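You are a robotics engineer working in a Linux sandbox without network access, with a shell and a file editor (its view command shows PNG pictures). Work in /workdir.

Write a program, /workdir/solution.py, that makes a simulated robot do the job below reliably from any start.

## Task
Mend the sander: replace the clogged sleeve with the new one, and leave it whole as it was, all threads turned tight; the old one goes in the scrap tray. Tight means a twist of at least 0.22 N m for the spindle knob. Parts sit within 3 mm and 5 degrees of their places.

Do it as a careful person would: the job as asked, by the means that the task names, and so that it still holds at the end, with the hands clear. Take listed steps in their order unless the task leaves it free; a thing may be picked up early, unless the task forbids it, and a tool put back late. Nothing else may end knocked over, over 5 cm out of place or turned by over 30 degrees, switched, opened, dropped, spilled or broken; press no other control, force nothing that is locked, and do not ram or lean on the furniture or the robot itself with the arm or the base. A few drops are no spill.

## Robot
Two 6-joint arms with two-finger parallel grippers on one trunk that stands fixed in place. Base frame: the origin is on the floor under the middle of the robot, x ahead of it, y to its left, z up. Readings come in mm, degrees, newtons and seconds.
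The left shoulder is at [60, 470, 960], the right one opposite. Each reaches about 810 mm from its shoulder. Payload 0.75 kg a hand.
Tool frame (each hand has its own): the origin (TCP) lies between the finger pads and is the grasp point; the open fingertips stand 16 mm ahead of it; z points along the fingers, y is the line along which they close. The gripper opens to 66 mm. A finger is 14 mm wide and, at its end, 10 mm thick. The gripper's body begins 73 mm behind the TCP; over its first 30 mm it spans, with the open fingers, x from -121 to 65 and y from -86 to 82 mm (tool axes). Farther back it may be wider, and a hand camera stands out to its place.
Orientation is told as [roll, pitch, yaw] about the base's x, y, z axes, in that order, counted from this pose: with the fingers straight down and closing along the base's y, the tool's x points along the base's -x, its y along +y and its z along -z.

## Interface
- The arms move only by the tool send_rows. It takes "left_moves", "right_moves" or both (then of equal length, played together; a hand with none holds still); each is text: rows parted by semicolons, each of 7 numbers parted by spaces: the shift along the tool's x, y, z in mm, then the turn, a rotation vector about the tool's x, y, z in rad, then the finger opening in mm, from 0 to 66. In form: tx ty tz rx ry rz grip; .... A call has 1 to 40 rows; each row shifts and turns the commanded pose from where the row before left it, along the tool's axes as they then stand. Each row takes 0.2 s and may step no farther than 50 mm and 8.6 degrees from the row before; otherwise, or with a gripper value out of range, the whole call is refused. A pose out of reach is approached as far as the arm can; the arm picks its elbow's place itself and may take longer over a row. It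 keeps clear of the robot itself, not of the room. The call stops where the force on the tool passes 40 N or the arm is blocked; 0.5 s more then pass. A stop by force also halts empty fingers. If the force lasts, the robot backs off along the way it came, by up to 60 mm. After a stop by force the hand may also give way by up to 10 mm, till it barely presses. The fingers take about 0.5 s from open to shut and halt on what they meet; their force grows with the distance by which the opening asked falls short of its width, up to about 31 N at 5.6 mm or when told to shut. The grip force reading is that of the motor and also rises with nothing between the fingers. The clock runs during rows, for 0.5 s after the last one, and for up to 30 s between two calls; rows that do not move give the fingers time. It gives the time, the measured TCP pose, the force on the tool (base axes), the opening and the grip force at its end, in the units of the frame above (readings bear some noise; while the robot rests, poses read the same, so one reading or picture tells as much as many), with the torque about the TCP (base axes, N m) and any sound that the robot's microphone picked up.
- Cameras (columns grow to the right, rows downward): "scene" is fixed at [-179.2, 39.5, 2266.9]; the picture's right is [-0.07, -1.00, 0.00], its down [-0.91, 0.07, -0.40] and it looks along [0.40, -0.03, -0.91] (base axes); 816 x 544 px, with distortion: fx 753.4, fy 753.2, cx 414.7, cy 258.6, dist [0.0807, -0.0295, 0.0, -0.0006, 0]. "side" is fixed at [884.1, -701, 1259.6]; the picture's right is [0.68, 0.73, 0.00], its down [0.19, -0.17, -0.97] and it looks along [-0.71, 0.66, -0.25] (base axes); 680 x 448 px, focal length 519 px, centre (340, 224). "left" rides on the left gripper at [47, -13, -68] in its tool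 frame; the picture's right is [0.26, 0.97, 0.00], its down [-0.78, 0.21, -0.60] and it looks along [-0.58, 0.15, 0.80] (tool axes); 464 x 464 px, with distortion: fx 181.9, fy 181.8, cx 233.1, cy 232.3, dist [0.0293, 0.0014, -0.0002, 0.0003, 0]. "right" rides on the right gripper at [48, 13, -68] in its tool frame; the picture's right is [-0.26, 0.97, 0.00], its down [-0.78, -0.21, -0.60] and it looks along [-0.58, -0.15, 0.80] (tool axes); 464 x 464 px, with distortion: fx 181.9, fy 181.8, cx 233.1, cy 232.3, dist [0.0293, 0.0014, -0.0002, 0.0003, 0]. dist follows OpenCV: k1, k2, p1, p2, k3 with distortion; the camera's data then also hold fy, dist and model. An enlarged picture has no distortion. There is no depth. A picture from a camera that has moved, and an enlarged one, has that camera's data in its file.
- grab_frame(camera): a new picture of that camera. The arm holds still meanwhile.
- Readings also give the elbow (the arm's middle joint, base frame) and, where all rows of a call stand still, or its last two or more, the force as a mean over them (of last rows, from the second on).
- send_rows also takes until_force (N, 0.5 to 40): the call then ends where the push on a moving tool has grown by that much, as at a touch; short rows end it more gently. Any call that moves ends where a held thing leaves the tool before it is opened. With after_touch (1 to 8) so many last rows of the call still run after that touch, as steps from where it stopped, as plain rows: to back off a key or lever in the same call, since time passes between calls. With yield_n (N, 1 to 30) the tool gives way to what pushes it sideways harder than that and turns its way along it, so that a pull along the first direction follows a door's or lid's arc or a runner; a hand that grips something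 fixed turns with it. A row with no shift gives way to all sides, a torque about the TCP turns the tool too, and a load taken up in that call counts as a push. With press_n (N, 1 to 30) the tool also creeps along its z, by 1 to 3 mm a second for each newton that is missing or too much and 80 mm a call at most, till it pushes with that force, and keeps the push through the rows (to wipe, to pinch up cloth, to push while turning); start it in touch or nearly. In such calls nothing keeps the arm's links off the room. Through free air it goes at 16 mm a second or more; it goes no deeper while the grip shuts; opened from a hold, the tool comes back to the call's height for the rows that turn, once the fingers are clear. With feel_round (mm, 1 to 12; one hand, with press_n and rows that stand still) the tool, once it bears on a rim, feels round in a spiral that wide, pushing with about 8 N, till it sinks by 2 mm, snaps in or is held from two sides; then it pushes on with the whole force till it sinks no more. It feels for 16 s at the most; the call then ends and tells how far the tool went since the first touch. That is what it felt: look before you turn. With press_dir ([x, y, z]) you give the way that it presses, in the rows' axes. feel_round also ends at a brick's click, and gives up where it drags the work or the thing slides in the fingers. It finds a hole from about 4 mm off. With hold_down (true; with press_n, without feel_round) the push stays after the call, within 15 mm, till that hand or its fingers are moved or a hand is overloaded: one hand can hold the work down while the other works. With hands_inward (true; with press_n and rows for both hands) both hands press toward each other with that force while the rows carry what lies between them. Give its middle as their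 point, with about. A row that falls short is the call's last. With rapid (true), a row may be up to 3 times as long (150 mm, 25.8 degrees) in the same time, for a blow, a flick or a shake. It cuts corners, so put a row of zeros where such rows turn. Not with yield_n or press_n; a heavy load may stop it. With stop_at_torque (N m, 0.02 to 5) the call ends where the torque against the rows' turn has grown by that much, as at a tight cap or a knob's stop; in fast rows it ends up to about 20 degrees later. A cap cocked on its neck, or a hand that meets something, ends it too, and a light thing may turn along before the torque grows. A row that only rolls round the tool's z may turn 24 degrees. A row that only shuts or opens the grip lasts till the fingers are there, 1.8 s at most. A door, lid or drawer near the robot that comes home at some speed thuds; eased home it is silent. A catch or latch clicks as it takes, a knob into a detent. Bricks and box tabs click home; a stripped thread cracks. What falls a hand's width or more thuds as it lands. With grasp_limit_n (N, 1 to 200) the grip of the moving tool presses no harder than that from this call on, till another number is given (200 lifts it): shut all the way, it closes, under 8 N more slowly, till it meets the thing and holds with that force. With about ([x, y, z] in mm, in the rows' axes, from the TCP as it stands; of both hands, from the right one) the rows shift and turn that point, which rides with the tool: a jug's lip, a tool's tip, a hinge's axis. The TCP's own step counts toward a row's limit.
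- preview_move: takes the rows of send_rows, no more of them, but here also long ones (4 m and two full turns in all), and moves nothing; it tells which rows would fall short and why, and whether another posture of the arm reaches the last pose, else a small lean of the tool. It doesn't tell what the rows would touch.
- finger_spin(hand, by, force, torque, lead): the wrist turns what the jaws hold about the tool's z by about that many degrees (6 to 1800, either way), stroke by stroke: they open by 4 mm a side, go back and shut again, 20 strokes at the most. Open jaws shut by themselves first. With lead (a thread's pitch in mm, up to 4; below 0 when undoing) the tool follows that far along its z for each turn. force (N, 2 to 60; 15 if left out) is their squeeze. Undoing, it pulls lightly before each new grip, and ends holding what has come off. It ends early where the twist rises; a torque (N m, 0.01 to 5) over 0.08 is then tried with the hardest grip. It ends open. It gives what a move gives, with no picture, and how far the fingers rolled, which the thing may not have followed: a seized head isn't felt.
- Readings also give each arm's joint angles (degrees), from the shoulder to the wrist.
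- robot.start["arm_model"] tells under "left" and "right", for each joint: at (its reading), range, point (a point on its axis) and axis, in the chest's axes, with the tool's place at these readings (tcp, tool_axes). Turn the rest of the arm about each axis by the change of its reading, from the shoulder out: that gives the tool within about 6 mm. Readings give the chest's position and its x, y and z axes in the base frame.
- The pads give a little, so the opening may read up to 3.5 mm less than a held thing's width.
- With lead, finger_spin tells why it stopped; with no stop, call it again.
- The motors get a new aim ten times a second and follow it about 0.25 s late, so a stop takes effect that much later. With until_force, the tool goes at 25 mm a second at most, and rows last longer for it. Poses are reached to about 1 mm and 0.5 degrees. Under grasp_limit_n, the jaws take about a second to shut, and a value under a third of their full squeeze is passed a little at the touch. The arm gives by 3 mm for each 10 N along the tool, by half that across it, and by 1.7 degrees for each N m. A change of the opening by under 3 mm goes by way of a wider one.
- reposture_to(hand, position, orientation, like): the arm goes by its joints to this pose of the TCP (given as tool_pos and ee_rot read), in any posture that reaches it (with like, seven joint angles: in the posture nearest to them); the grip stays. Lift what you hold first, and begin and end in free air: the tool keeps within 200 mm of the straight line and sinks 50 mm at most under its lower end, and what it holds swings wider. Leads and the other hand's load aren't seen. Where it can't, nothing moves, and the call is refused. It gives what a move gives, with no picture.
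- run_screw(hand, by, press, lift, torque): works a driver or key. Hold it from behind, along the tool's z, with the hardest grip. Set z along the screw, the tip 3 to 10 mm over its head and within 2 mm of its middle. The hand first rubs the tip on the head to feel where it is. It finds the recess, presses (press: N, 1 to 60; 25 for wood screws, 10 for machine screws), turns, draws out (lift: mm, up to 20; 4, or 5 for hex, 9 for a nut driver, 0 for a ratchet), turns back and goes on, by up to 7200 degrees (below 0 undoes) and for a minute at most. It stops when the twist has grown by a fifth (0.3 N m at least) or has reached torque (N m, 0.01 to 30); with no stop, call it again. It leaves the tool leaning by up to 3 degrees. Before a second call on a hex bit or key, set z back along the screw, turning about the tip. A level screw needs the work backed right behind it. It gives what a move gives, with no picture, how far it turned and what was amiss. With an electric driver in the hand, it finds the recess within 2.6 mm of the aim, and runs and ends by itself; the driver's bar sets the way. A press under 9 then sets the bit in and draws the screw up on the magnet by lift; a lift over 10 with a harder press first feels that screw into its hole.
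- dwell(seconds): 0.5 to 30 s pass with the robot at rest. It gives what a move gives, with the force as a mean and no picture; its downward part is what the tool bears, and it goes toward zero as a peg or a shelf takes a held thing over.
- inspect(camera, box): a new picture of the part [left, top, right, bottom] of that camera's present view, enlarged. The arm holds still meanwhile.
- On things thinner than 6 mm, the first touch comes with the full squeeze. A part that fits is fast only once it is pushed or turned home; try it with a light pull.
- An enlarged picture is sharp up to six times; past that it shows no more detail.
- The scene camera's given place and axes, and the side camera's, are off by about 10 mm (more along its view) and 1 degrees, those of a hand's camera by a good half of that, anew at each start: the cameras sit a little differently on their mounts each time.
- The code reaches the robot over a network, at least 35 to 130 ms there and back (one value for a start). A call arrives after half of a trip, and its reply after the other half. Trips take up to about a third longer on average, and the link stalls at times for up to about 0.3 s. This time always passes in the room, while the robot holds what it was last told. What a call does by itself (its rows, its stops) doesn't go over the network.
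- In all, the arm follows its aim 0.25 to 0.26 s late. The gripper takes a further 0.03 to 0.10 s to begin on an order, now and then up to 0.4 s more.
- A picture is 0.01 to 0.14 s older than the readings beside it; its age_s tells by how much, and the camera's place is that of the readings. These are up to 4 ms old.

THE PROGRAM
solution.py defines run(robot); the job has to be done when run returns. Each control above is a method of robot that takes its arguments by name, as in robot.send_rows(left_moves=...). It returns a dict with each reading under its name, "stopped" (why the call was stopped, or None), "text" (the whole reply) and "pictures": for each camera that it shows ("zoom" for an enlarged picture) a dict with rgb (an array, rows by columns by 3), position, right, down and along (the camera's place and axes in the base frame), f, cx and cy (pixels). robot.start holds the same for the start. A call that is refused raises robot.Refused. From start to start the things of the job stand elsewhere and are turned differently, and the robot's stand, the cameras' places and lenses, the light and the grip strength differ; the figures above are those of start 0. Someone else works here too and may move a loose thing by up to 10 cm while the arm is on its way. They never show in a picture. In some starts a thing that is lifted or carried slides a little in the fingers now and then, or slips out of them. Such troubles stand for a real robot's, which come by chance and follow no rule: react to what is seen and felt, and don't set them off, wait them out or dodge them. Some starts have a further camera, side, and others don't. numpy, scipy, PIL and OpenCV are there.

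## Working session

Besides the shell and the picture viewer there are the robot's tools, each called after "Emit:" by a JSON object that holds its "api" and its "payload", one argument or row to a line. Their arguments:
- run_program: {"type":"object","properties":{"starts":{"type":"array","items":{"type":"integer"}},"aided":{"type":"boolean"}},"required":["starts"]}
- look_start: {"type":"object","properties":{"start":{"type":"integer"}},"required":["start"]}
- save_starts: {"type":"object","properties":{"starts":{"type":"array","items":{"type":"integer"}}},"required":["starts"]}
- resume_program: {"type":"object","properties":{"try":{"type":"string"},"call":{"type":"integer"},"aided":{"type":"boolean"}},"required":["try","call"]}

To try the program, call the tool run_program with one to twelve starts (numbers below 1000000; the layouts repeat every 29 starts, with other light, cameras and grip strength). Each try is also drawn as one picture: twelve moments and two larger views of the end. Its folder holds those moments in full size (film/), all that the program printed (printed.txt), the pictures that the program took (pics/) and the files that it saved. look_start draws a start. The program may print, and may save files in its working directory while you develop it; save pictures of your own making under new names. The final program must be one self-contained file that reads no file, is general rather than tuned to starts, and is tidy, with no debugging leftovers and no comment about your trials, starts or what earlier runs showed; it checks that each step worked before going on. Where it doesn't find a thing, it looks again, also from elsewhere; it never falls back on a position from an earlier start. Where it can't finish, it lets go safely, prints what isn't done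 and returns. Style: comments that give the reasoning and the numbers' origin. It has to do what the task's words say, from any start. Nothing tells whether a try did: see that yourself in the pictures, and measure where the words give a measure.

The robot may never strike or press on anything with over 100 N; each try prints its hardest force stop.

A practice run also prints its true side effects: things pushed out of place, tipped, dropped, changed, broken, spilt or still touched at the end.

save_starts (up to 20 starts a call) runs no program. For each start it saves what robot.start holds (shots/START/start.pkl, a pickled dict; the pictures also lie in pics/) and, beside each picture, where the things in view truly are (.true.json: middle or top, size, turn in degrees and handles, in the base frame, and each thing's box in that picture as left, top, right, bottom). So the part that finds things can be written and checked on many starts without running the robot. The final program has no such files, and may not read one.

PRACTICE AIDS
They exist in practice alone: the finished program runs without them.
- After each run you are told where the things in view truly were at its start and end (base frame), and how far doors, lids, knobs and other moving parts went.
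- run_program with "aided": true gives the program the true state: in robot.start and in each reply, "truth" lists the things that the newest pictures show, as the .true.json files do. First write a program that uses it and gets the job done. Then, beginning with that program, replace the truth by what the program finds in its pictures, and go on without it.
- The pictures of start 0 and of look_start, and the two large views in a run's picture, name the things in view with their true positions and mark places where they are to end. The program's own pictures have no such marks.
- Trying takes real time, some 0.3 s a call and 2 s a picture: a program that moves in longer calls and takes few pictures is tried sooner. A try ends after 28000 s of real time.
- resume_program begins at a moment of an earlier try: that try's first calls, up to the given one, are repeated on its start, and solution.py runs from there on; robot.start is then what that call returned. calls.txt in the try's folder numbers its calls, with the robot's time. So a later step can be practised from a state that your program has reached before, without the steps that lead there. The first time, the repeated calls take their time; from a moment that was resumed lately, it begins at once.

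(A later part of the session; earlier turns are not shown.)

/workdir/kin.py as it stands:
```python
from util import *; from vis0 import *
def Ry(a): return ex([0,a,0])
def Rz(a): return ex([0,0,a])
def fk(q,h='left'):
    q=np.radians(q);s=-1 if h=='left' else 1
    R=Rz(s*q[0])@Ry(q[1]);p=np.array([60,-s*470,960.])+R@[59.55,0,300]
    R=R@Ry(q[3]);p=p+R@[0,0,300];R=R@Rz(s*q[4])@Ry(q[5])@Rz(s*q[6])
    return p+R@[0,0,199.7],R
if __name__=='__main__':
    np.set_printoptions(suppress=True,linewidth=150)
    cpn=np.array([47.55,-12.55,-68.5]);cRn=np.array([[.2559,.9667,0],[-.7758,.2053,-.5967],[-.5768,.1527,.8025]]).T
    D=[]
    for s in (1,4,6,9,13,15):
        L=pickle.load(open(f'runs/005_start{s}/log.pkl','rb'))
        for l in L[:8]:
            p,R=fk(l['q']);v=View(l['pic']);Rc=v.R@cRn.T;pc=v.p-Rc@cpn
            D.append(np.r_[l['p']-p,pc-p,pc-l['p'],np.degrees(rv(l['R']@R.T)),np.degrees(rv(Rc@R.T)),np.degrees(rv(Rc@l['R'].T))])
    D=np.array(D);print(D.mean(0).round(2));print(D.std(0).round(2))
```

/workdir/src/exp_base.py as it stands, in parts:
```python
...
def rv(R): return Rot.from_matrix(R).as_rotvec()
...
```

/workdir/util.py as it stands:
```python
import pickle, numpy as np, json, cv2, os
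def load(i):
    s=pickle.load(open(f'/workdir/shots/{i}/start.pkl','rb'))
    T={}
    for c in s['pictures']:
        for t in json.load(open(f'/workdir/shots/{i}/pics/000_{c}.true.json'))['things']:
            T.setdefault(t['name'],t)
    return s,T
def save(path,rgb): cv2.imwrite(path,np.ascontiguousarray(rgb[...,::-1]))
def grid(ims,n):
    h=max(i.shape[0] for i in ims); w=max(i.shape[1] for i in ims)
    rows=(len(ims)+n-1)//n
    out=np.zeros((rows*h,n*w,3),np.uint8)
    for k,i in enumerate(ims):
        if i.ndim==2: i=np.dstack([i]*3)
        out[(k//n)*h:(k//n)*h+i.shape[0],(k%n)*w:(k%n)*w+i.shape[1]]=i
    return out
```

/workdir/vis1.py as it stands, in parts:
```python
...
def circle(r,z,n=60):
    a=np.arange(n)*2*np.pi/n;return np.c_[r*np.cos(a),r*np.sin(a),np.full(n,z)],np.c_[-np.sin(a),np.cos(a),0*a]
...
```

Emit:
{"api": "run_program", "payload": {
  "starts": [3,32,61],
  "aided": true
}}

```text
start 3: the program ran to its end; ended at 89 s after 88 calls; force stops 0; side effects: none; picture: runs/007_start3/film.png
truly, at the start (base frame, mm): spindle sander middle [413.0, 120.0, 984.0], turned -107.0 degrees; new sleeve middle [427.0, -61.0, 926.0], turned 176.0 degrees; drum washer middle [413.0, 120.0, 1047.0], turned -107.0 degrees; spacer collar middle [413.0, 120.0, 1059.0], turned -107.0 degrees; spindle knob middle [413.0, 120.0, 1076.0], turned -107.0 degrees; clogged sleeve middle [413.0, 120.0, 1004.0], turned -107.0 degrees; tray top [460.0, -232.0, 892.0], turned -81.0 degrees; scrap tray middle [460.0, -232.0, 903.0], turned -81.0 degrees
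truly, at the end (base frame, mm): spindle sander middle [413.0, 120.0, 984.0], turned -107.0 degrees; new sleeve middle [427.0, -61.0, 926.0], turned 176.0 degrees; drum washer middle [413.0, 120.0, 1047.0], turned -107.0 degrees; spacer collar middle [413.0, 120.0, 1059.0], turned -107.0 degrees; spindle knob middle [413.0, 120.0, 1076.0], turned -107.0 degrees; clogged sleeve middle [413.0, 120.0, 1004.0], turned -107.0 degrees; tray top [460.0, -232.0, 892.0], turned -81.0 degrees; scrap tray middle [460.0, -232.0, 903.0], turned -81.0 degrees

start 32: the program ran to its end; ended at 80 s after 88 calls; force stops 0; side effects: none; picture: runs/007_start32/film.png
truly, at the start (base frame, mm): spindle sander middle [413.0, 120.0, 984.0], turned -107.0 degrees; new sleeve middle [427.0, -61.0, 926.0], turned 176.0 degrees; drum washer middle [413.0, 120.0, 1047.0], turned -107.0 degrees; spacer collar middle [413.0, 120.0, 1059.0], turned -107.0 degrees; spindle knob middle [413.0, 120.0, 1076.0], turned -107.0 degrees; clogged sleeve middle [413.0, 120.0, 1004.0], turned -107.0 degrees; tray top [460.0, -232.0, 892.0], turned -81.0 degrees; scrap tray middle [460.0, -232.0, 903.0], turned -81.0 degrees
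truly, at the end (base frame, mm): spindle sander middle [413.0, 120.0, 984.0], turned -107.0 degrees; new sleeve middle [427.0, -61.0, 926.0], turned 176.0 degrees; drum washer middle [413.0, 120.0, 1047.0], turned -107.0 degrees; spacer collar middle [413.0, 120.0, 1059.0], turned -107.0 degrees; spindle knob middle [413.0, 120.0, 1076.0], turned -107.0 degrees; clogged sleeve middle [413.0, 120.0, 1004.0], turned -107.0 degrees; tray top [460.0, -232.0, 892.0], turned -81.0 degrees; scrap tray middle [460.0, -232.0, 903.0], turned -81.0 degrees

start 61: the program ran to its end; ended at 82 s after 88 calls; force stops 0; side effects: none; picture: runs/007_start61/film.png
truly, at the start (base frame, mm): spindle sander middle [413.0, 120.0, 984.0], turned -107.0 degrees; new sleeve middle [427.0, -61.0, 926.0], turned 176.0 degrees; drum washer middle [413.0, 120.0, 1047.0], turned -107.0 degrees; spacer collar middle [413.0, 120.0, 1059.0], turned -107.0 degrees; spindle knob middle [413.0, 120.0, 1076.0], turned -107.0 degrees; clogged sleeve middle [413.0, 120.0, 1004.0], turned -107.0 degrees; tray top [460.0, -232.0, 892.0], turned -81.0 degrees; scrap tray middle [460.0, -232.0, 903.0], turned -81.0 degrees
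truly, at the end (base frame, mm): spindle sander middle [413.0, 120.0, 984.0], turned -107.0 degrees; new sleeve middle [427.0, -61.0, 926.0], turned 176.0 degrees; drum washer middle [413.0, 120.0, 1047.0], turned -107.0 degrees; spacer collar middle [413.0, 120.0, 1059.0], turned -107.0 degrees; spindle knob middle [413.0, 120.0, 1076.0], turned -107.0 degrees; clogged sleeve middle [413.0, 120.0, 1004.0], turned -107.0 degrees; scrap tray middle [460.0, -232.0, 903.0], turned -81.0 degrees
```

```bash
cd /workdir; head -c 900 runs/007_start3/t.txt | head -5; python3 - <<'E'
import numpy as np, cv2
im=np.full((750,1800,3),255,np.uint8)
np.set_printoptions(suppress=True,linewidth=200,precision=2)
for s,col in ((3,(0,0,255)),(32,(0,150,0)),(61,(255,0,0))):
  D=np.load(f'runs/007_start{s}/fr.npy').reshape(3,29,-1);print(s,D[:,0,-1],D[:,0,:7]-D[:,0,7:14])
  for a in range(3):
    for b,j in enumerate((0,1,3,4,5,6)):
      c=D[a,:,j];m=D[a,:,7+j];z=c[0]
      def P(x,y): return (int(b*300+150+(x-z)*55),int(a*250+125-(y-z)*45))
      cv2.line(im,P(z-2,z-2),P(z+2,z+2),(0,0,0),1)
      for i in range(28):
        cv2.line(im,P(c[i],m[i]),P(c[i+1],m[i+1]),col,1);cv2.circle(im,P(c[i],m[i]),2,col,-1)
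      cv2.putText(im,'j%d'%j,(b*300+10,a*250+20),0,.6,(0,0,0),1)
cv2.imwrite('v/f.png',im)
E
```

```text
time: 1.8
left_tool_pos: [399.5, 131.1, 1120.1]
left_ee_rot: [0.1, -23.4, -45.1]
left_wrist_force: [-2.6, 2.1, -1.4]
left_ft_torque: [0.06, 0.04, -0.03]
3 [ 1.8 30.9 61.3] [[ 0.   -0.22  0.   -1.01 -0.   -0.37  0.1 ]
 [-0.4  -1.03  0.    1.3   0.1  -1.17 -0.3 ]
 [ 0.03 -0.31  0.   -0.73 -0.2  -0.77  0.2 ]]
32 [ 1.7 27.8 55.2] [[ 0.1  -0.32  0.   -0.91 -0.   -0.57  0.1 ]
 [-0.3  -0.83  0.    0.8  -0.   -0.97 -0.3 ]
 [ 0.03 -0.21  0.   -0.83  0.   -0.67  0.2 ]]
61 [ 1.8 27.5 54.9] [[ 0.1  -0.42  0.   -0.81 -0.1  -0.57  0.2 ]
 [-0.2  -1.73  0.    3.1  -0.1  -2.37 -0.3 ]
 [ 0.03 -0.31  0.   -0.73  0.   -0.77 -0.  ]]
```

View /workdir/v/f.png

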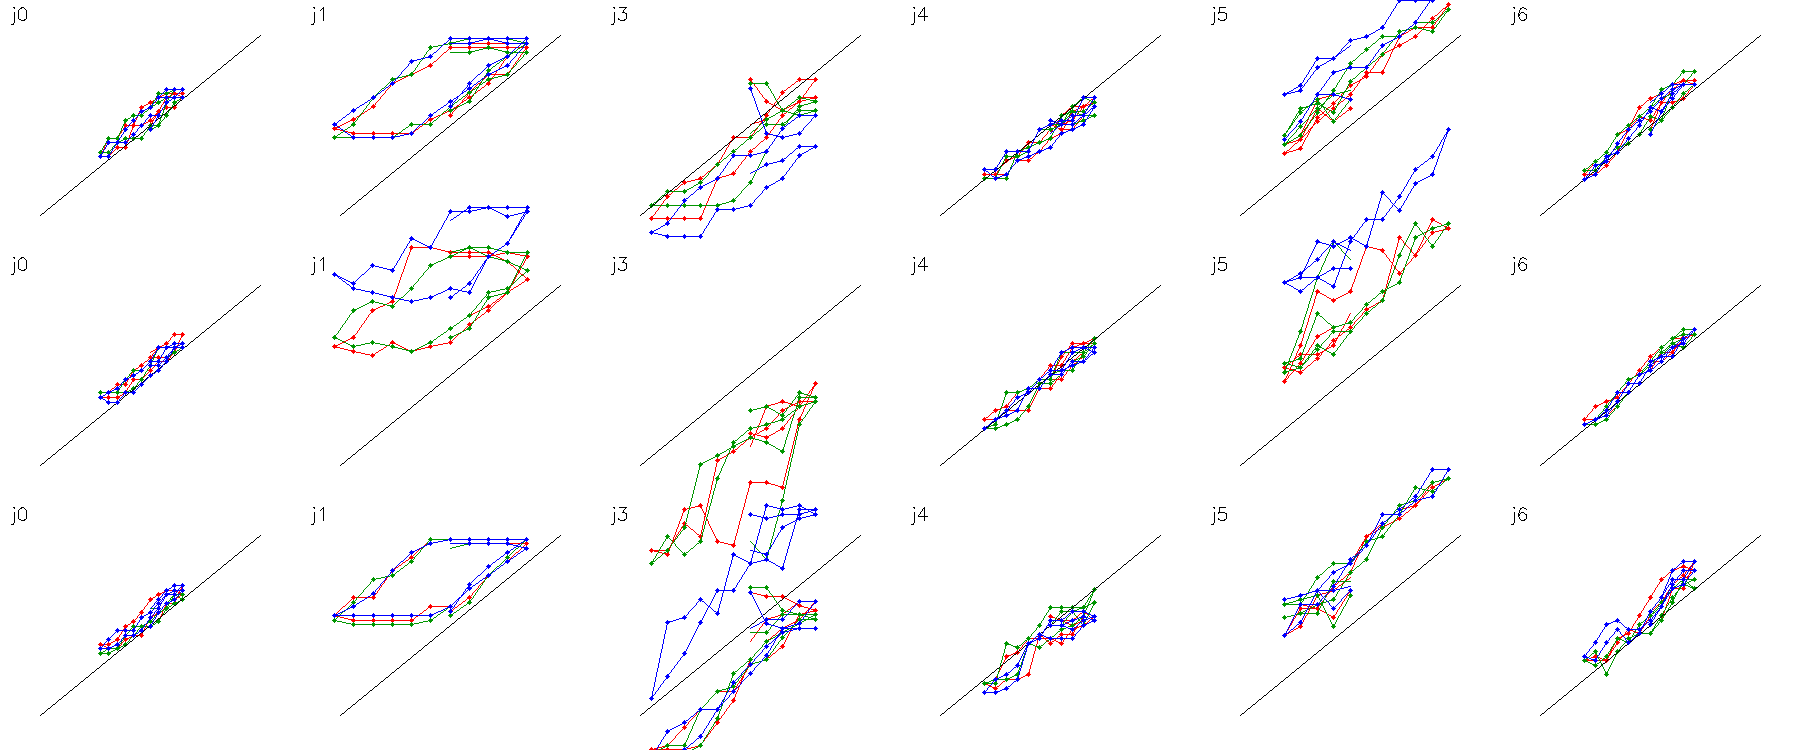

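```bash
cd /workdir; python3 - <<'E'
from kin import *
np.set_printoptions(suppress=True,linewidth=250,precision=1)
for s,a in ((3,0),(61,0),(3,1)):
  D=np.load(f'runs/007_start{s}/fr.npy').reshape(3,29,-1)[a]
  E=[]
  for d in D:
    pc,Rc=fk(d[:7]);p,R=fk(d[7:14]);u=np.array([1,-1,0])/2**.5;t=np.array([1,1,0])/2**.5
    E.append([(p-pc)@u,(p-pc)@t,(p-pc)[2],np.degrees(rv(R@Rc.T))@t,pc[2]-1100,d[14:17]@u,d[16]])
  print(s,a);print(np.array(E).T)
E
```

```text
3 0
[[ -2.7  -0.6  -1.3  -0.8  -0.5   0.3   0.    1.5   2.7   2.4   3.    3.9   3.5   3.5   4.5   4.1   2.5   1.6   1.    0.3   0.   -0.1  -0.7   0.4   0.    0.6  -0.1   1.4   2.7]
 [ -0.   -0.2  -0.8  -0.8  -0.2  -1.4  -2.4  -3.1  -3.9  -3.9  -2.5  -3.4  -2.5  -3.3  -1.9  -0.    0.2   1.1  -1.1   0.1   0.2   0.1  -0.5   1.1   1.   -1.4  -2.5  -3.   -3.5]
 [ -9.   -5.   -3.    1.1  -2.3  -6.9 -10.4 -12.  -13.8 -15.2 -14.7 -15.8 -15.7 -16.2 -16.1 -10.2  -5.7  -1.   -1.3  -0.    0.2   0.6  -0.3  -2.2  -0.8  -5.6  -9.2 -12.5 -16.5]
 [  1.6   0.9   1.1   0.3   0.7   1.2   1.9   2.1   2.3   2.4   2.5   2.5   2.5   2.6   2.6   1.7   1.3   0.8   0.5   0.5   0.4   0.3   0.5   0.6   0.6   1.2   2.    2.3   2.6]
 [ 30.   25.5  21.   16.5  12.   16.5  21.   25.5  30.   34.5  38.9  43.4  47.8  52.2  56.6  52.2  47.8  43.4  38.9  34.5  30.   25.5  21.   16.5  12.   16.5  21.   25.5  30. ]
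 [ -3.3  -3.3  -3.2   1.3   1.6  -1.   -2.2   1.1  -0.6   0.6   2.4  -0.3   0.4   0.6   0.6   2.7   2.3   1.3   1.6   0.8   0.3   0.6   0.6  -1.9  -0.9   0.7  -2.3  -0.    0.8]
 [ -1.4  -3.   -0.4   1.8   1.4  -1.   -1.5  -0.1  -1.3  -2.2  -0.4  -2.   -1.6  -1.3  -1.6   0.2   1.6   2.1   1.2   1.4   2.    1.2   1.9  -0.5   0.5  -0.7  -2.1  -1.1  -2.1]]
61 0
[[ -2.3  -0.4  -0.4   0.6   0.9   0.8   0.8   1.6   2.9   3.2   3.8   3.7   3.9   3.7   4.1   2.6   1.1  -0.5  -0.9  -0.4  -0.8  -0.7  -0.9  -1.1  -1.   -0.4  -0.2   1.1   1.9]
 [  0.5   0.3  -0.3   0.1  -1.   -3.   -3.2  -3.5  -3.4  -4.1  -2.7  -2.9  -2.3  -2.9  -2.3   0.3  -0.6   0.3   0.2   0.1   0.    0.9   0.    0.8   1.4   0.1  -1.9  -3.1  -2.7]
 [ -9.6  -3.   -1.2   1.8   0.8  -4.2  -7.6  -9.5 -13.4 -14.5 -15.6 -14.8 -15.2 -14.7 -15.6  -7.6  -3.2   1.2   1.8   3.2   4.7   4.6   5.5   5.8   4.9   0.1  -4.1  -7.1 -10.7]
 [  1.8   1.    1.    0.3   0.4   1.2   1.8   2.2   2.5   2.4   2.7   2.5   2.6   2.7   2.8   1.8   1.4   1.1   0.8   0.6   0.6   0.5   0.5   0.3   0.6   1.1   1.9   2.1   2.5]
 [ 30.   25.5  21.   16.5  12.   16.5  21.   25.5  30.   34.5  38.9  43.4  47.8  52.2  56.6  52.2  47.8  43.4  38.9  34.5  30.   25.5  21.   16.5  12.   16.5  21.   25.5  30. ]
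 [ -3.3  -4.   -2.8   0.8  -1.5  -1.5  -0.8  -2.   -1.4   1.1  -0.3  -0.1   1.    1.8   0.6   0.2  -1.4  -2.4  -1.9   0.6  -0.4   0.5   0.6  -0.8   0.5   1.2  -2.5   1.1  -0.7]
 [ -2.2  -2.   -1.4   1.    1.   -1.3  -2.2  -2.3  -2.8  -2.   -1.3  -2.5  -1.6  -1.4  -0.8  -0.8  -1.1  -1.3  -1.3   1.9   2.    1.7   2.1   0.6   1.5   1.2  -2.2  -0.4  -2. ]]
3 1
[[  0.3  -0.   -0.6   0.1   0.    0.7   0.5   2.6   3.5   3.6   5.5   4.9   4.8   3.3   5.1   3.3   2.4   0.4   1.2   0.3  -0.    0.2   0.4   0.6   0.7   1.4   2.5   3.5   3.9]
 [ -3.   -1.2  -0.2  -0.6   0.3  -1.6  -3.1  -3.8  -4.   -3.3  -3.7  -2.7  -3.6  -3.5  -3.9  -2.1  -0.8   0.2  -0.4  -0.1   0.1  -0.6   0.3  -0.1  -2.5  -4.1  -4.3  -4.4  -3.9]
 [ -2.5  -0.2   1.6   1.    0.5  -3.5  -2.4  -7.3 -11.6 -10.2 -15.1 -13.  -15.2  -9.8 -12.9  -7.8  -5.4  -2.2  -4.2  -1.6   0.5   0.5   0.5   0.5  -1.8  -6.6 -10.6 -14.5 -14.6]
 [  0.9   0.6   0.5   0.4   0.4   1.2   1.4   1.7   2.2   2.2   2.6   2.    2.5   2.    2.1   1.5   1.2   1.3   1.    0.7   0.4   0.3   0.3   0.3   0.8   1.5   1.8   2.3   2.4]
 [ 10.    5.6   1.2  -3.2  -7.6  -3.2   1.2   5.6  10.   14.4  18.7  23.   27.3  31.6  35.9  31.6  27.3  23.   18.7  14.4  10.    5.6   1.2  -3.2  -7.6  -3.2   1.2   5.6  10. ]
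 [ -6.6   2.6   1.4  -1.8   0.7  -4.1  -5.9   1.7  -0.2  -1.4   3.6   7.4   0.1   3.2   4.2   1.1   5.   -6.4   3.7  -2.3   1.5   1.5   1.1   1.   -2.5  -4.1   2.1  -0.8   4.1]
 [ -3.5   2.6   1.5  -0.4   1.7  -1.6  -3.7  -0.2  -2.6  -1.7  -0.1   3.3  -0.7   1.5   0.5   0.4   2.9  -3.7   2.7  -1.6   2.    2.2   2.3   2.   -0.7  -2.9  -0.4  -2.    0.7]]
```

```bash
cd /workdir; python3 - <<'E'
from kin import *
np.set_printoptions(suppress=True,linewidth=250,precision=1)
D=np.load('runs/006_start3/fr.npy').reshape(2,6,32,-1)
for b in (1,2):
  d=D[0,b];j=int(d[0,0]);print('test',j);print((d[:,1+j]-d[0,1+j]).round(2))
  for k in (1,3,5): print(k,d[:,8+k]-D[0,1,0,8+k])
  print('z',np.array([fk(x[8:15])[0][2]-1130 for x in d]));print('zc',np.array([fk(x[1:8])[0][2]-1130 for x in d]))
E
```

```text
test 1
[ 0.   0.1  0.3  0.5  0.6  0.8  0.6  0.5  0.3  0.1  0.  -0.1 -0.3 -0.5 -0.6 -0.8 -0.9 -1.1 -0.9 -0.8 -0.6 -0.5 -0.3 -0.1  0.   0.1  0.3  0.3  0.3  0.1  0.  -0.1]
1 [0.  0.  0.  0.1 0.1 0.3 0.3 0.3 0.3 0.3 0.3 0.3 0.3 0.3 0.3 0.1 0.1 0.1 0.1 0.1 0.  0.  0.  0.  0.  0.  0.  0.  0.  0.  0.  0.1]
3 [0.  0.  0.  0.  0.8 0.8 0.8 0.8 0.7 0.7 0.6 0.5 0.5 0.5 0.5 0.5 0.5 0.4 0.4 0.4 0.4 0.4 0.4 0.4 0.4 0.4 0.4 0.3 0.3 0.3 0.3 0.1]
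5 [ 0.   0.1  0.2  0.2 -0.9 -0.8 -0.5 -0.2 -0.3 -0.3 -0.1  0.2 -0.3 -0.3 -0.1  0.   0.   0.1  0.1 -0.1 -0.4 -0.4 -0.6 -0.2 -0.3 -0.2 -0.2 -0.2 -0.2 -0.2  0.   0.4]
z [ 3.3  3.1  3.   2.1 -1.5 -3.3 -3.8 -4.2 -3.4 -3.4 -3.  -2.8 -2.1 -2.1 -2.4 -0.8 -0.8 -0.3 -0.3 -0.   1.2  1.2  1.5  0.9  1.1  0.9  0.9  1.6  1.6  1.6  1.3  1.2]
zc [-1.3 -2.5 -3.8 -5.  -6.3 -7.6 -6.3 -5.  -3.8 -2.5 -1.3  0.   1.3  2.5  3.8  5.   6.3  7.5  6.3  5.   3.8  2.5  1.3  0.  -1.3 -2.5 -3.8 -3.8 -3.8 -2.5 -1.3  0. ]
test 3
[ 0.   0.2  0.5  0.8  1.   1.2  1.   0.8  0.5  0.2  0.  -0.2 -0.5 -0.8 -1.  -1.2 -1.5 -1.8 -1.5 -1.2 -1.  -0.8 -0.5 -0.2  0.   0.2  0.5  0.5  0.5  0.2  0.  -0.2]
1 [0.  0.  0.  0.  0.  0.  0.  0.  0.  0.  0.  0.  0.  0.1 0.1 0.1 0.1 0.1 0.1 0.1 0.1 0.1 0.1 0.  0.  0.  0.  0.  0.  0.  0.  0. ]
3 [ 0.1  0.2  0.2  0.5  0.9  1.5  1.5  1.5  0.8  0.7  0.1  0.  -0.2 -0.6 -0.7 -1.1 -1.3 -1.7 -1.6 -1.6 -1.2 -1.1 -0.5  0.   0.3  0.9  0.9  0.9  1.   1.   0.9  0.7]
5 [ 0.2  0.   0.2  0.2  0.  -0.2 -0.1  0.1  0.3  0.4  0.5  0.5  0.4  0.4  0.3  0.3  0.4  0.4  0.   0.   0.   0.  -0.2  0.  -0.2 -0.4 -0.3 -0.3 -0.3 -0.3  0.   0.1]
z [ 2.3  2.   1.7 -0.3 -2.6 -6.2 -6.4 -6.6 -2.4 -1.9  1.9  2.5  4.   5.8  6.6  9.2 10.3 13.  12.9 12.9 10.3  9.6  6.   3.3  1.6 -2.  -2.2 -2.2 -2.8 -2.8 -2.6 -1.4]
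zc [-1.6 -3.3 -4.9 -6.6 -8.2 -9.8 -8.2 -6.6 -4.9 -3.3 -1.6  0.   1.6  3.3  5.   6.6  8.3  9.9  8.3  6.6  5.   3.3  1.6  0.  -1.6 -3.3 -4.9 -4.9 -4.9 -3.3 -1.6  0. ]
```

```bash
cd /workdir && ls -la . src runs v | head -120 && cat src/exp_base.py
```

```text
.:
total 96
drwxr-xr-x  8 agent agent  4096 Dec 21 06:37 .
drwxr-xr-x 22 root  root   4096 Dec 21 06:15 ..
-rw-r--r--  1 agent agent  2313 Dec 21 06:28 fing.py
-rw-r--r--  1 agent agent  1981 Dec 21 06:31 fing2.py
-rw-r--r--  1 agent agent  2351 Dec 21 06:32 fing3.py
-rw-r--r--  1 agent agent  1090 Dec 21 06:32 fing4.py
-rw-r--r--  1 agent agent   545 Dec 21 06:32 fm.pkl
-rw-r--r--  1 agent agent   923 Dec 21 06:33 kin.py
-rw-r--r--  1 agent agent  3992 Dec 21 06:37 loc0.py
drwxr-xr-x  2 agent agent  4096 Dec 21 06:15 pics
-rw-r--r--  1 agent agent 12617 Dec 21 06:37 poses5.pkl
drwxr-xr-x 14 agent agent  4096 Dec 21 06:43 runs
drwxr-xr-x 42 agent agent  4096 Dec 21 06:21 shots
-rw-r--r--  1 agent agent  4207 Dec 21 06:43 solution.py
drwxr-xr-x  2 agent agent  4096 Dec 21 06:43 src
drwxr-xr-x  3 agent agent  4096 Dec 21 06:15 start0
-rw-r--r--  1 agent agent   682 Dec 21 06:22 util.py
drwxr-xr-x  2 agent agent  4096 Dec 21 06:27 v
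-rw-r--r--  1 agent agent  1444 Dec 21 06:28 vis0.py
-rw-r--r--  1 agent agent  1719 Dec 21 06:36 vis1.py

runs:
total 56
drwxr-xr-x 14 agent agent 4096 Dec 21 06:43 .
drwxr-xr-x  8 agent agent 4096 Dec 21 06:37 ..
drwxr-xr-x  4 agent agent 4096 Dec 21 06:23 003_start0
drwxr-xr-x  4 agent agent 4096 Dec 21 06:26 004_start0
drwxr-xr-x  4 agent agent 4096 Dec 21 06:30 005_start1
drwxr-xr-x  4 agent agent 4096 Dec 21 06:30 005_start13
drwxr-xr-x  4 agent agent 4096 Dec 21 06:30 005_start15
drwxr-xr-x  4 agent agent 4096 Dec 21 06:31 005_start4
drwxr-xr-x  4 agent agent 4096 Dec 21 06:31 005_start6
drwxr-xr-x  4 agent agent 4096 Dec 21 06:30 005_start9
drwxr-xr-x  4 agent agent 4096 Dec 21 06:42 006_start3
drwxr-xr-x  4 agent agent 4096 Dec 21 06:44 007_start3
drwxr-xr-x  4 agent agent 4096 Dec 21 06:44 007_start32
drwxr-xr-x  4 agent agent 4096 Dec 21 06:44 007_start61

src:
total 28
drwxr-xr-x 2 agent agent 4096 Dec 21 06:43 .
drwxr-xr-x 8 agent agent 4096 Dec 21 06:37 ..
-rw-r--r-- 1 agent agent 1181 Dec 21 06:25 e1.py
-rw-r--r-- 1 agent agent  696 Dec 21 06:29 e2.py
-rw-r--r-- 1 agent agent  419 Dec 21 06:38 e3.py
-rw-r--r-- 1 agent agent  713 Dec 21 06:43 e4.py
-rw-r--r-- 1 agent agent 3494 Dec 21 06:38 exp_base.py

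v:
total 9808
drwxr-xr-x 2 agent agent    4096 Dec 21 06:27 .
drwxr-xr-x 8 agent agent    4096 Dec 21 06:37 ..
-rw-r--r-- 1 agent agent 3635771 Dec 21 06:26 e1.png
-rw-r--r-- 1 agent agent   67413 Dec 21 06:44 f.png
-rw-r--r-- 1 agent agent 1762720 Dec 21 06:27 f2.png
-rw-r--r-- 1 agent agent 3524884 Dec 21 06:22 m1.png
-rw-r--r-- 1 agent agent 1032293 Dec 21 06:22 z0.png
import json, pickle, numpy as np, cv2
from scipy.spatial.transform import Rotation as Rot
R0=np.diag([-1.,1.,-1.])
SH={'left':np.array([60,470,960.]),'right':np.array([60,-470,960.])}
def rot_of(rpy): return Rot.from_euler('xyz',rpy,degrees=True).as_matrix()@R0
def rpy_of(R): return Rot.from_matrix(R@R0).as_euler('xyz',degrees=True)
def rv(R): return Rot.from_matrix(R).as_rotvec()
def ex(v): return Rot.from_rotvec(v).as_matrix()
def facing(hand,p,tilt=0,spin=0):
    d=np.asarray(p)[:2]-SH[hand][:2]
    return rot_of([0,-tilt,np.degrees(np.arctan2(d[1],d[0]))])@ex([0,0,np.radians(spin)])
LOG=[]
def f1(v): return np.array2string(np.asarray(v,float),precision=1,suppress_small=True,separator=',').replace(' ','')
class Arm:
    def __init__(s,robot,hand):
        s.robot=robot;s.h=hand;s.take(robot.start);s.cp=s.p.copy();s.cR=s.R.copy();s.g=66 if s.gap>63 else s.gap
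    def take(s,r):
        s.r=r;h=s.h
        s.p=np.array(r[h+'_tool_pos']);s.R=rot_of(r[h+'_ee_rot']);s.gap=r[h+'_finger_gap'];s.F=np.array(r[h+'_wrist_force']);s.q=r[h+'_joint angles'];s.T=r[h+'_ft_torque']
    def show(s,tag=''):
        print(tag,'t',s.r['time'],'p',f1(s.p),'cmd-p',f1(s.cp-s.p),'rpy',f1(rpy_of(s.R)),'dR',f1(np.degrees(rv(s.cR@s.R.T))),'F',f1(s.F),'T',s.T,'gap',s.gap,s.r[s.h+'_grip_force'],'q',f1(s.q),s.r['stopped'] or '')
    def rows(s,p,R,step=25,deg=6,g=None,n=None,hold=0):
        if g is not None: s.g=g
        w=rv(s.cR.T@R)
        n=n or max(1,int(np.ceil(max(np.linalg.norm(p-s.cp)/step,np.degrees(np.linalg.norm(w))/deg))))
        d=(p-s.cp)/n;out=[]
        for k in range(n):
            t=s.cR.T@d
            out.append('%.3f %.3f %.3f %.5f %.5f %.5f %.1f'%(*t,*(w/n),s.g))
            s.cR=s.cR@ex(w/n);s.cp=s.cp+d
        return out+['0 0 0 0 0 0 %.1f'%s.g]*hold
    def send(s,rows,**k):
        for i in range(0,len(rows),40):
            r=s.robot.send_rows(**{s.h+'_moves':';'.join(rows[i:i+40])},**k);s.take(r)
            if r['stopped']: break
        return r
    def cmd(s,p,R=None,step=25,deg=6,g=None,n=None,hold=0,**k):
        return s.send(s.rows(np.asarray(p,float),s.cR if R is None else R,step,deg,g,n,hold),**k)
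    def goto(s,p,R,it=2,**k):
        for i in range(it):
            s.cmd(s.cp+(np.asarray(p)-s.p),R@s.R.T@s.cR,**k)
    def snap(s,tag,cam=None,box=None):
        r=s.robot.inspect(camera=cam or s.h,box=box) if box else s.robot.grab_frame(camera=cam or s.h)
        pic=list(r['pictures'].values())[0]
        LOG.append(dict(tag=tag,hand=s.h,cam=cam or s.h,box=box,pic=pic,p=s.p.copy(),R=s.R.copy(),gap=s.gap,q=s.q,truth=r.get('truth')))
        return pic
def dump(): pickle.dump(LOG,open('log.pkl','wb'))
def truth(r,name):
    for t in r['truth']:
        if t['name']==name: return t
def Ry(a): return ex([0,a,0])
def Rz(a): return ex([0,0,a])
def fk(q,h='left'):
    q=np.radians(q);s=-1 if h=='left' else 1
    R=Rz(s*q[0])@Ry(q[1]);p=np.array([60,-s*470,960.])+R@[59.55,0,300]
    R=R@Ry(q[3]);p=p+R@[0,0,300];R=R@Rz(s*q[4])@Ry(q[5])@Rz(s*q[6])
    return p+R@[0,0,199.7],R
def ik(p,R,h='left'):
    s=-1 if h=='left' else 1
    w=p-199.7*R[:,2]-SH[h];az=np.arctan2(w[1],w[0]);d=np.linalg.norm(w);a=np.hypot(59.55,300);off=np.arctan2(59.55,300)
    bend=np.arccos(np.clip((d*d-a*a-300**2)/(2*a*300),-1,1))
    up=np.arctan2(np.hypot(w[0],w[1]),w[2])-np.arctan2(300*np.sin(bend),a+300*np.cos(bend))
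    W=(Rz(az)@Ry(up+bend)).T@R;e=Rot.from_matrix(W).as_euler('ZYZ')
    return np.degrees([s*az,up-off,0,bend+off,s*e[0],e[1],s*e[2]])
```

```bash
cd /workdir && cat util.py vis0.py vis1.py loc0.py
```

```text
import pickle, numpy as np, json, cv2, os
def load(i):
    s=pickle.load(open(f'/workdir/shots/{i}/start.pkl','rb'))
    T={}
    for c in s['pictures']:
        for t in json.load(open(f'/workdir/shots/{i}/pics/000_{c}.true.json'))['things']:
            T.setdefault(t['name'],t)
    return s,T
def save(path,rgb): cv2.imwrite(path,np.ascontiguousarray(rgb[...,::-1]))
def grid(ims,n):
    h=max(i.shape[0] for i in ims); w=max(i.shape[1] for i in ims)
    rows=(len(ims)+n-1)//n
    out=np.zeros((rows*h,n*w,3),np.uint8)
    for k,i in enumerate(ims):
        if i.ndim==2: i=np.dstack([i]*3)
        out[(k//n)*h:(k//n)*h+i.shape[0],(k%n)*w:(k%n)*w+i.shape[1]]=i
    return out
import numpy as np, cv2
from scipy.spatial.transform import Rotation as Rot
R0=np.diag([-1.,1.,-1.])
def rot_of(rpy): return Rot.from_euler('xyz',rpy,degrees=True).as_matrix()@R0
def rv(R): return Rot.from_matrix(R).as_rotvec()
def ex(v): return Rot.from_rotvec(v).as_matrix()
class View:
    def __init__(s,pic):
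        s.rgb=pic['rgb'].astype(np.float32);s.f=np.array([pic['f'],pic.get('fy',pic['f'])]);s.c=np.array([pic['cx'],pic['cy']])-.5
        s.dist=np.array(pic.get('dist',np.zeros(5)),float)
        s.p=np.array(pic['position'],float);M=np.array([pic['right'],pic['down'],pic['along']],float).T
        U,_,V=np.linalg.svd(M);s.R=U@V
        s.grey=s.rgb.mean(2)
    def pix(s,P):
        P=np.asarray(P,float);z=np.maximum(P[...,2],1e-3);x=P[...,0]/z;y=P[...,1]/z
        r=np.minimum(x*x+y*y,6);k1,k2,p1,p2,k3=s.dist;k=1+r*(k1+r*(k2+r*k3))
        return np.stack([x*k+2*p1*x*y+p2*(r+2*x*x),y*k+p1*(r+2*y*y)+2*p2*x*y],-1)*s.f+s.c
    def ray(s,uv):
        uv=np.asarray(uv,float);q=(uv-s.c)/s.f;x=q.copy()
        for _ in range(8):
            x=x+q-(s.pix(np.concatenate([x,np.ones(x.shape[:-1]+(1,))],-1))-s.c)/s.f
        return np.concatenate([x,np.ones(x.shape[:-1]+(1,))],-1)
def samp(im,uv):
    uv=np.asarray(uv,np.float32);sh=uv.shape[:-1];u=uv.reshape(-1,sh[-1],2) if len(sh)>1 else uv[None]
    o=cv2.remap(im,u[...,0],u[...,1],cv2.INTER_LINEAR,borderMode=cv2.BORDER_REPLICATE)
    return o.reshape(sh+im.shape[2:])
from util import *; from vis0 import *
from scipy.optimize import least_squares
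from scipy.ndimage import gaussian_filter1d
np.set_printoptions(suppress=True,linewidth=170)
def mat(R=np.eye(3),p=(0,0,0)):
    T=np.eye(4);T[:3,:3]=R;T[:3,3]=p;return T
inv=np.linalg.inv
def ap(T,P): return P@T[:3,:3].T+T[:3,3]
def twist(x): return mat(ex(x[3:]),x[:3])
def circle(r,z,n=60):
    a=np.arange(n)*2*np.pi/n;return np.c_[r*np.cos(a),r*np.sin(a),np.full(n,z)],np.c_[-np.sin(a),np.cos(a),0*a]
def square(h,z,n=24):
    t=np.linspace(-.92,.92,n)*h;P=[];T=[]
    for k in range(4):
        R=ex([0,0,k*np.pi/2]);P.append(np.c_[0*t+h,t,0*t+z]@R.T);T.append(np.tile(R[:,1],(n,1)))
    return np.vstack(P),np.vstack(T)
def hidden(P,eye,solids):
    out=np.zeros(len(P),bool);d=eye-P
    for r,z0,z1 in solids:
        dz=np.where(abs(d[:,2])<1e-6,1e-6,d[:,2]);a=(z0-P[:,2])/dz;b=(z1-P[:,2])/dz
        lo=np.maximum(np.minimum(a,b),.004);hi=np.minimum(np.maximum(a,b),1)
        t=np.clip(-(P[:,:2]*d[:,:2]).sum(1)/(d[:,:2]**2).sum(1),lo,hi)
        out|=(lo<hi)&(np.linalg.norm(P[:,:2]+t[:,None]*d[:,:2],axis=1)<r)
    return out
def un(v,M,P,T):
    u=v.pix(ap(M,P));d=v.pix(ap(M,P+.1*T))-u;d/=np.linalg.norm(d,axis=1,keepdims=True)+1e-9
    return u,np.stack([d[:,1],-d[:,0]],1)
def red(v):
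    r=v.rgb;return 255*(r[...,0]-(r[...,1]+r[...,2])/2)/(r.sum(2)+30)
def overlay(v,M,curves,k=2,box=None):
    im=cv2.resize(v.rgb.astype(np.uint8),None,fx=k,fy=k,interpolation=cv2.INTER_CUBIC)
    for P in curves:
        for a in v.pix(ap(M,P)):
            if abs(a).max()<2000: cv2.circle(im,tuple(np.round((a+.5)*k-.5).astype(int).tolist()),1,(0,255,0),-1)
    return im if box is None else im[box[1]*k:box[3]*k,box[0]*k:box[2]*k]
from vis1 import *
from kin import fk
from fing2 import cRn
def field(v,sig):
    im=cv2.GaussianBlur(np.sqrt(v.rgb+4)*16,(0,0),.7);gx=cv2.Sobel(im,-1,1,0)/8;gy=cv2.Sobel(im,-1,0,1)/8
    a,b,c=[cv2.GaussianBlur(x.mean(2),(0,0),.8) for x in (gx*gx,gy*gy,gx*gy)]
    t=a+b+2.
    return cv2.GaussianBlur(np.dstack([(a-b)/t,2*c/t]),(0,0),sig)
def inside(v,u,m=3): return (u[...,0]>m)&(u[...,1]>m)&(u[...,0]<v.rgb.shape[1]-1-m)&(u[...,1]<v.rgb.shape[0]-1-m)
def edges(v,im,u,n,rng,signed):
    s=np.arange(-rng-2,rng+2.01,.5);t=n[:,::-1]*[1,-1]
    pr=sum(samp(im,u[:,None]+s[None,:,None]*n[:,None]+k*t[:,None]) for k in(-1.5,0,1.5))/3
    g=gaussian_filter1d(pr,1.4,axis=1,order=1)*2
    g=signed*g if signed else np.sqrt((g**2).mean(2))
    g=g[:,4:-4];s=s[4:-4];k=g.argmax(1);ok=(k>0)&(k<len(s)-1);k=np.clip(k,1,len(s)-2);i=np.arange(len(k))
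    a,b,c=g[i,k-1],g[i,k],g[i,k+1];d=np.clip(.5*(a-c)/np.minimum(a-2*b+c,-1e-6),-1,1)
    return u+(s[k]+d*.5)[:,None]*n,b*ok
SOL=[(27.5,0,86),(20,100,120)]
RR=42
def refine(v,M,rd,rng,table=True,RR=RR):
    for r in rng:
        eye=inv(M)[:3,3];obs=[]
        P,T=circle(RR,0,90);ok=~hidden(P,eye,[(a+2,b,c) for a,b,c in SOL]);P,T=P[ok],T[ok];u,n=un(v,M,P,T)
        sg=np.sign(((v.pix(ap(M,P*1.05))-u)*n).sum(1))[:,None];n=n*sg
        e,st=edges(v,rd,u,n,r,-1);ok=(st>4)&inside(v,u);obs.append((P[ok],e[ok],n[ok],np.full(ok.sum(),.3)))
        if table:
            P,T=square(100,0);ok=~hidden(P,eye,SOL)&(ap(M,P)[:,2]>20);P,T=P[ok],T[ok];u,n=un(v,M,P,T)
            e,st=edges(v,v.rgb,u,n,r,0);ok=(st>2)&inside(v,u)&(samp(v.grey,u)>70);obs.append((P[ok],e[ok],n[ok],np.full(ok.sum(),.7)))
        P,e,n,sg=[np.concatenate(x) for x in zip(*obs)]
        f=lambda x:np.r_[((v.pix(ap(M@twist(x),P))-e)*n).sum(1)/sg,x[3:]/.05]
        o=least_squares(f,np.zeros(6),loss='cauchy',f_scale=max(1,r/2),x_scale=[1,1,1,.01,.01,.01]);M=M@twist(o.x)
    return M,(abs(o.fun)<1.5).sum(),(P,e,n,sg)
def locate(v,M,span=14):
    rd=cv2.GaussianBlur(red(v),(0,0),.7);eye=inv(M)[:3,3]
    P,T=circle(RR,0,48);ok=~hidden(P,eye,[(a+4,b,c) for a,b,c in SOL]);P=P[ok]
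    g=np.radians(np.arange(-span,span+.1,.7));best=(-1e9,)
    for k in (.88,.94,1,1.06,1.12):
        Mk=M.copy();Mk[:3,3]*=k;A=ap(Mk,P*.94);B=ap(Mk,P*1.06)
        W=np.array(np.meshgrid(g,g,[0])).reshape(3,-1).T;Rs=ex(W)
        sc=(np.clip(samp(rd,v.pix(A@Rs.transpose(0,2,1))),15,60)-np.clip(samp(rd,v.pix(B@Rs.transpose(0,2,1))),15,60)).mean(1)
        if sc.max()>best[0]: best=(sc.max(),mat(Rs[sc.argmax()])@Mk)
    M,_,_=refine(v,best[1],rd,(4,2),False)
    F=field(v,1.5);eye=inv(M)[:3,3]
    P,T=square(100,0);ok=~hidden(P,eye,SOL)&(ap(M,P)[:,2]>20);P,T=P[ok],T[ok];u,n=un(v,M,P,T);ok=inside(v,u,-20);P,n=P[ok],n[ok]
    g=np.radians(np.arange(-8,8.1,1.));W=np.array(np.meshgrid(g,g,np.radians(np.arange(-12,12.1,1)))).reshape(3,-1).T;Rs=ex(W)
    U=v.pix(ap(M,P@Rs.transpose(0,2,1)));sc=((samp(F,U)*np.c_[n[:,0]**2-n[:,1]**2,2*n[:,0]*n[:,1]]).sum(2)*inside(v,U)).mean(1)
    out=[]
    for j in range(4):
        k=sc.argmax();out.append(refine(v,M@mat(Rs[k]),rd,(4,2.5,2)));sc[np.linalg.norm(W-W[k],axis=1)<np.radians(3.5)]=-9
    return max(out,key=lambda o:o[1])
if __name__=='__main__':
    ims=[];res={}
    _,C=pickle.load(open('fm.pkl','rb'))
    for j,s in enumerate((1,4,6,9,13,15)):
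        L=pickle.load(open(f'runs/005_start{s}/log.pkl','rb'));_,T=load(s);t=T['spindle sander']
        W=mat(ex([0,0,np.radians(t['yaw']+90)]),[*t['centre'][:2],966]);c=C[j];X=mat(ex(c[3:])@cRn,c[:3]+[3.4,0,0])
        for k in range(7):
            l=L[k];v=View(l['pic']);p,R=fk(l['q']);M,n,obs=locate(v,inv(mat(R,p)@X)@W)
            Tt=W@inv(M)@inv(X);print(s,l['tag'],n,(Tt[:3,3]-p).round(1),np.degrees(rv(Tt[:3,:3]@R.T)).round(1));res[s,k]=(M,Tt,l['q'],n)
            if k in(0,2,3,4) and j<3: ims.append(overlay(v,M,[square(100,0)[0],circle(42,0)[0],circle(28,86)[0],circle(20,120,30)[0]],2,(116,10,348,242)))
    save('v/f.png',grid(ims,4));pickle.dump(res,open('poses5.pkl','wb'))
```

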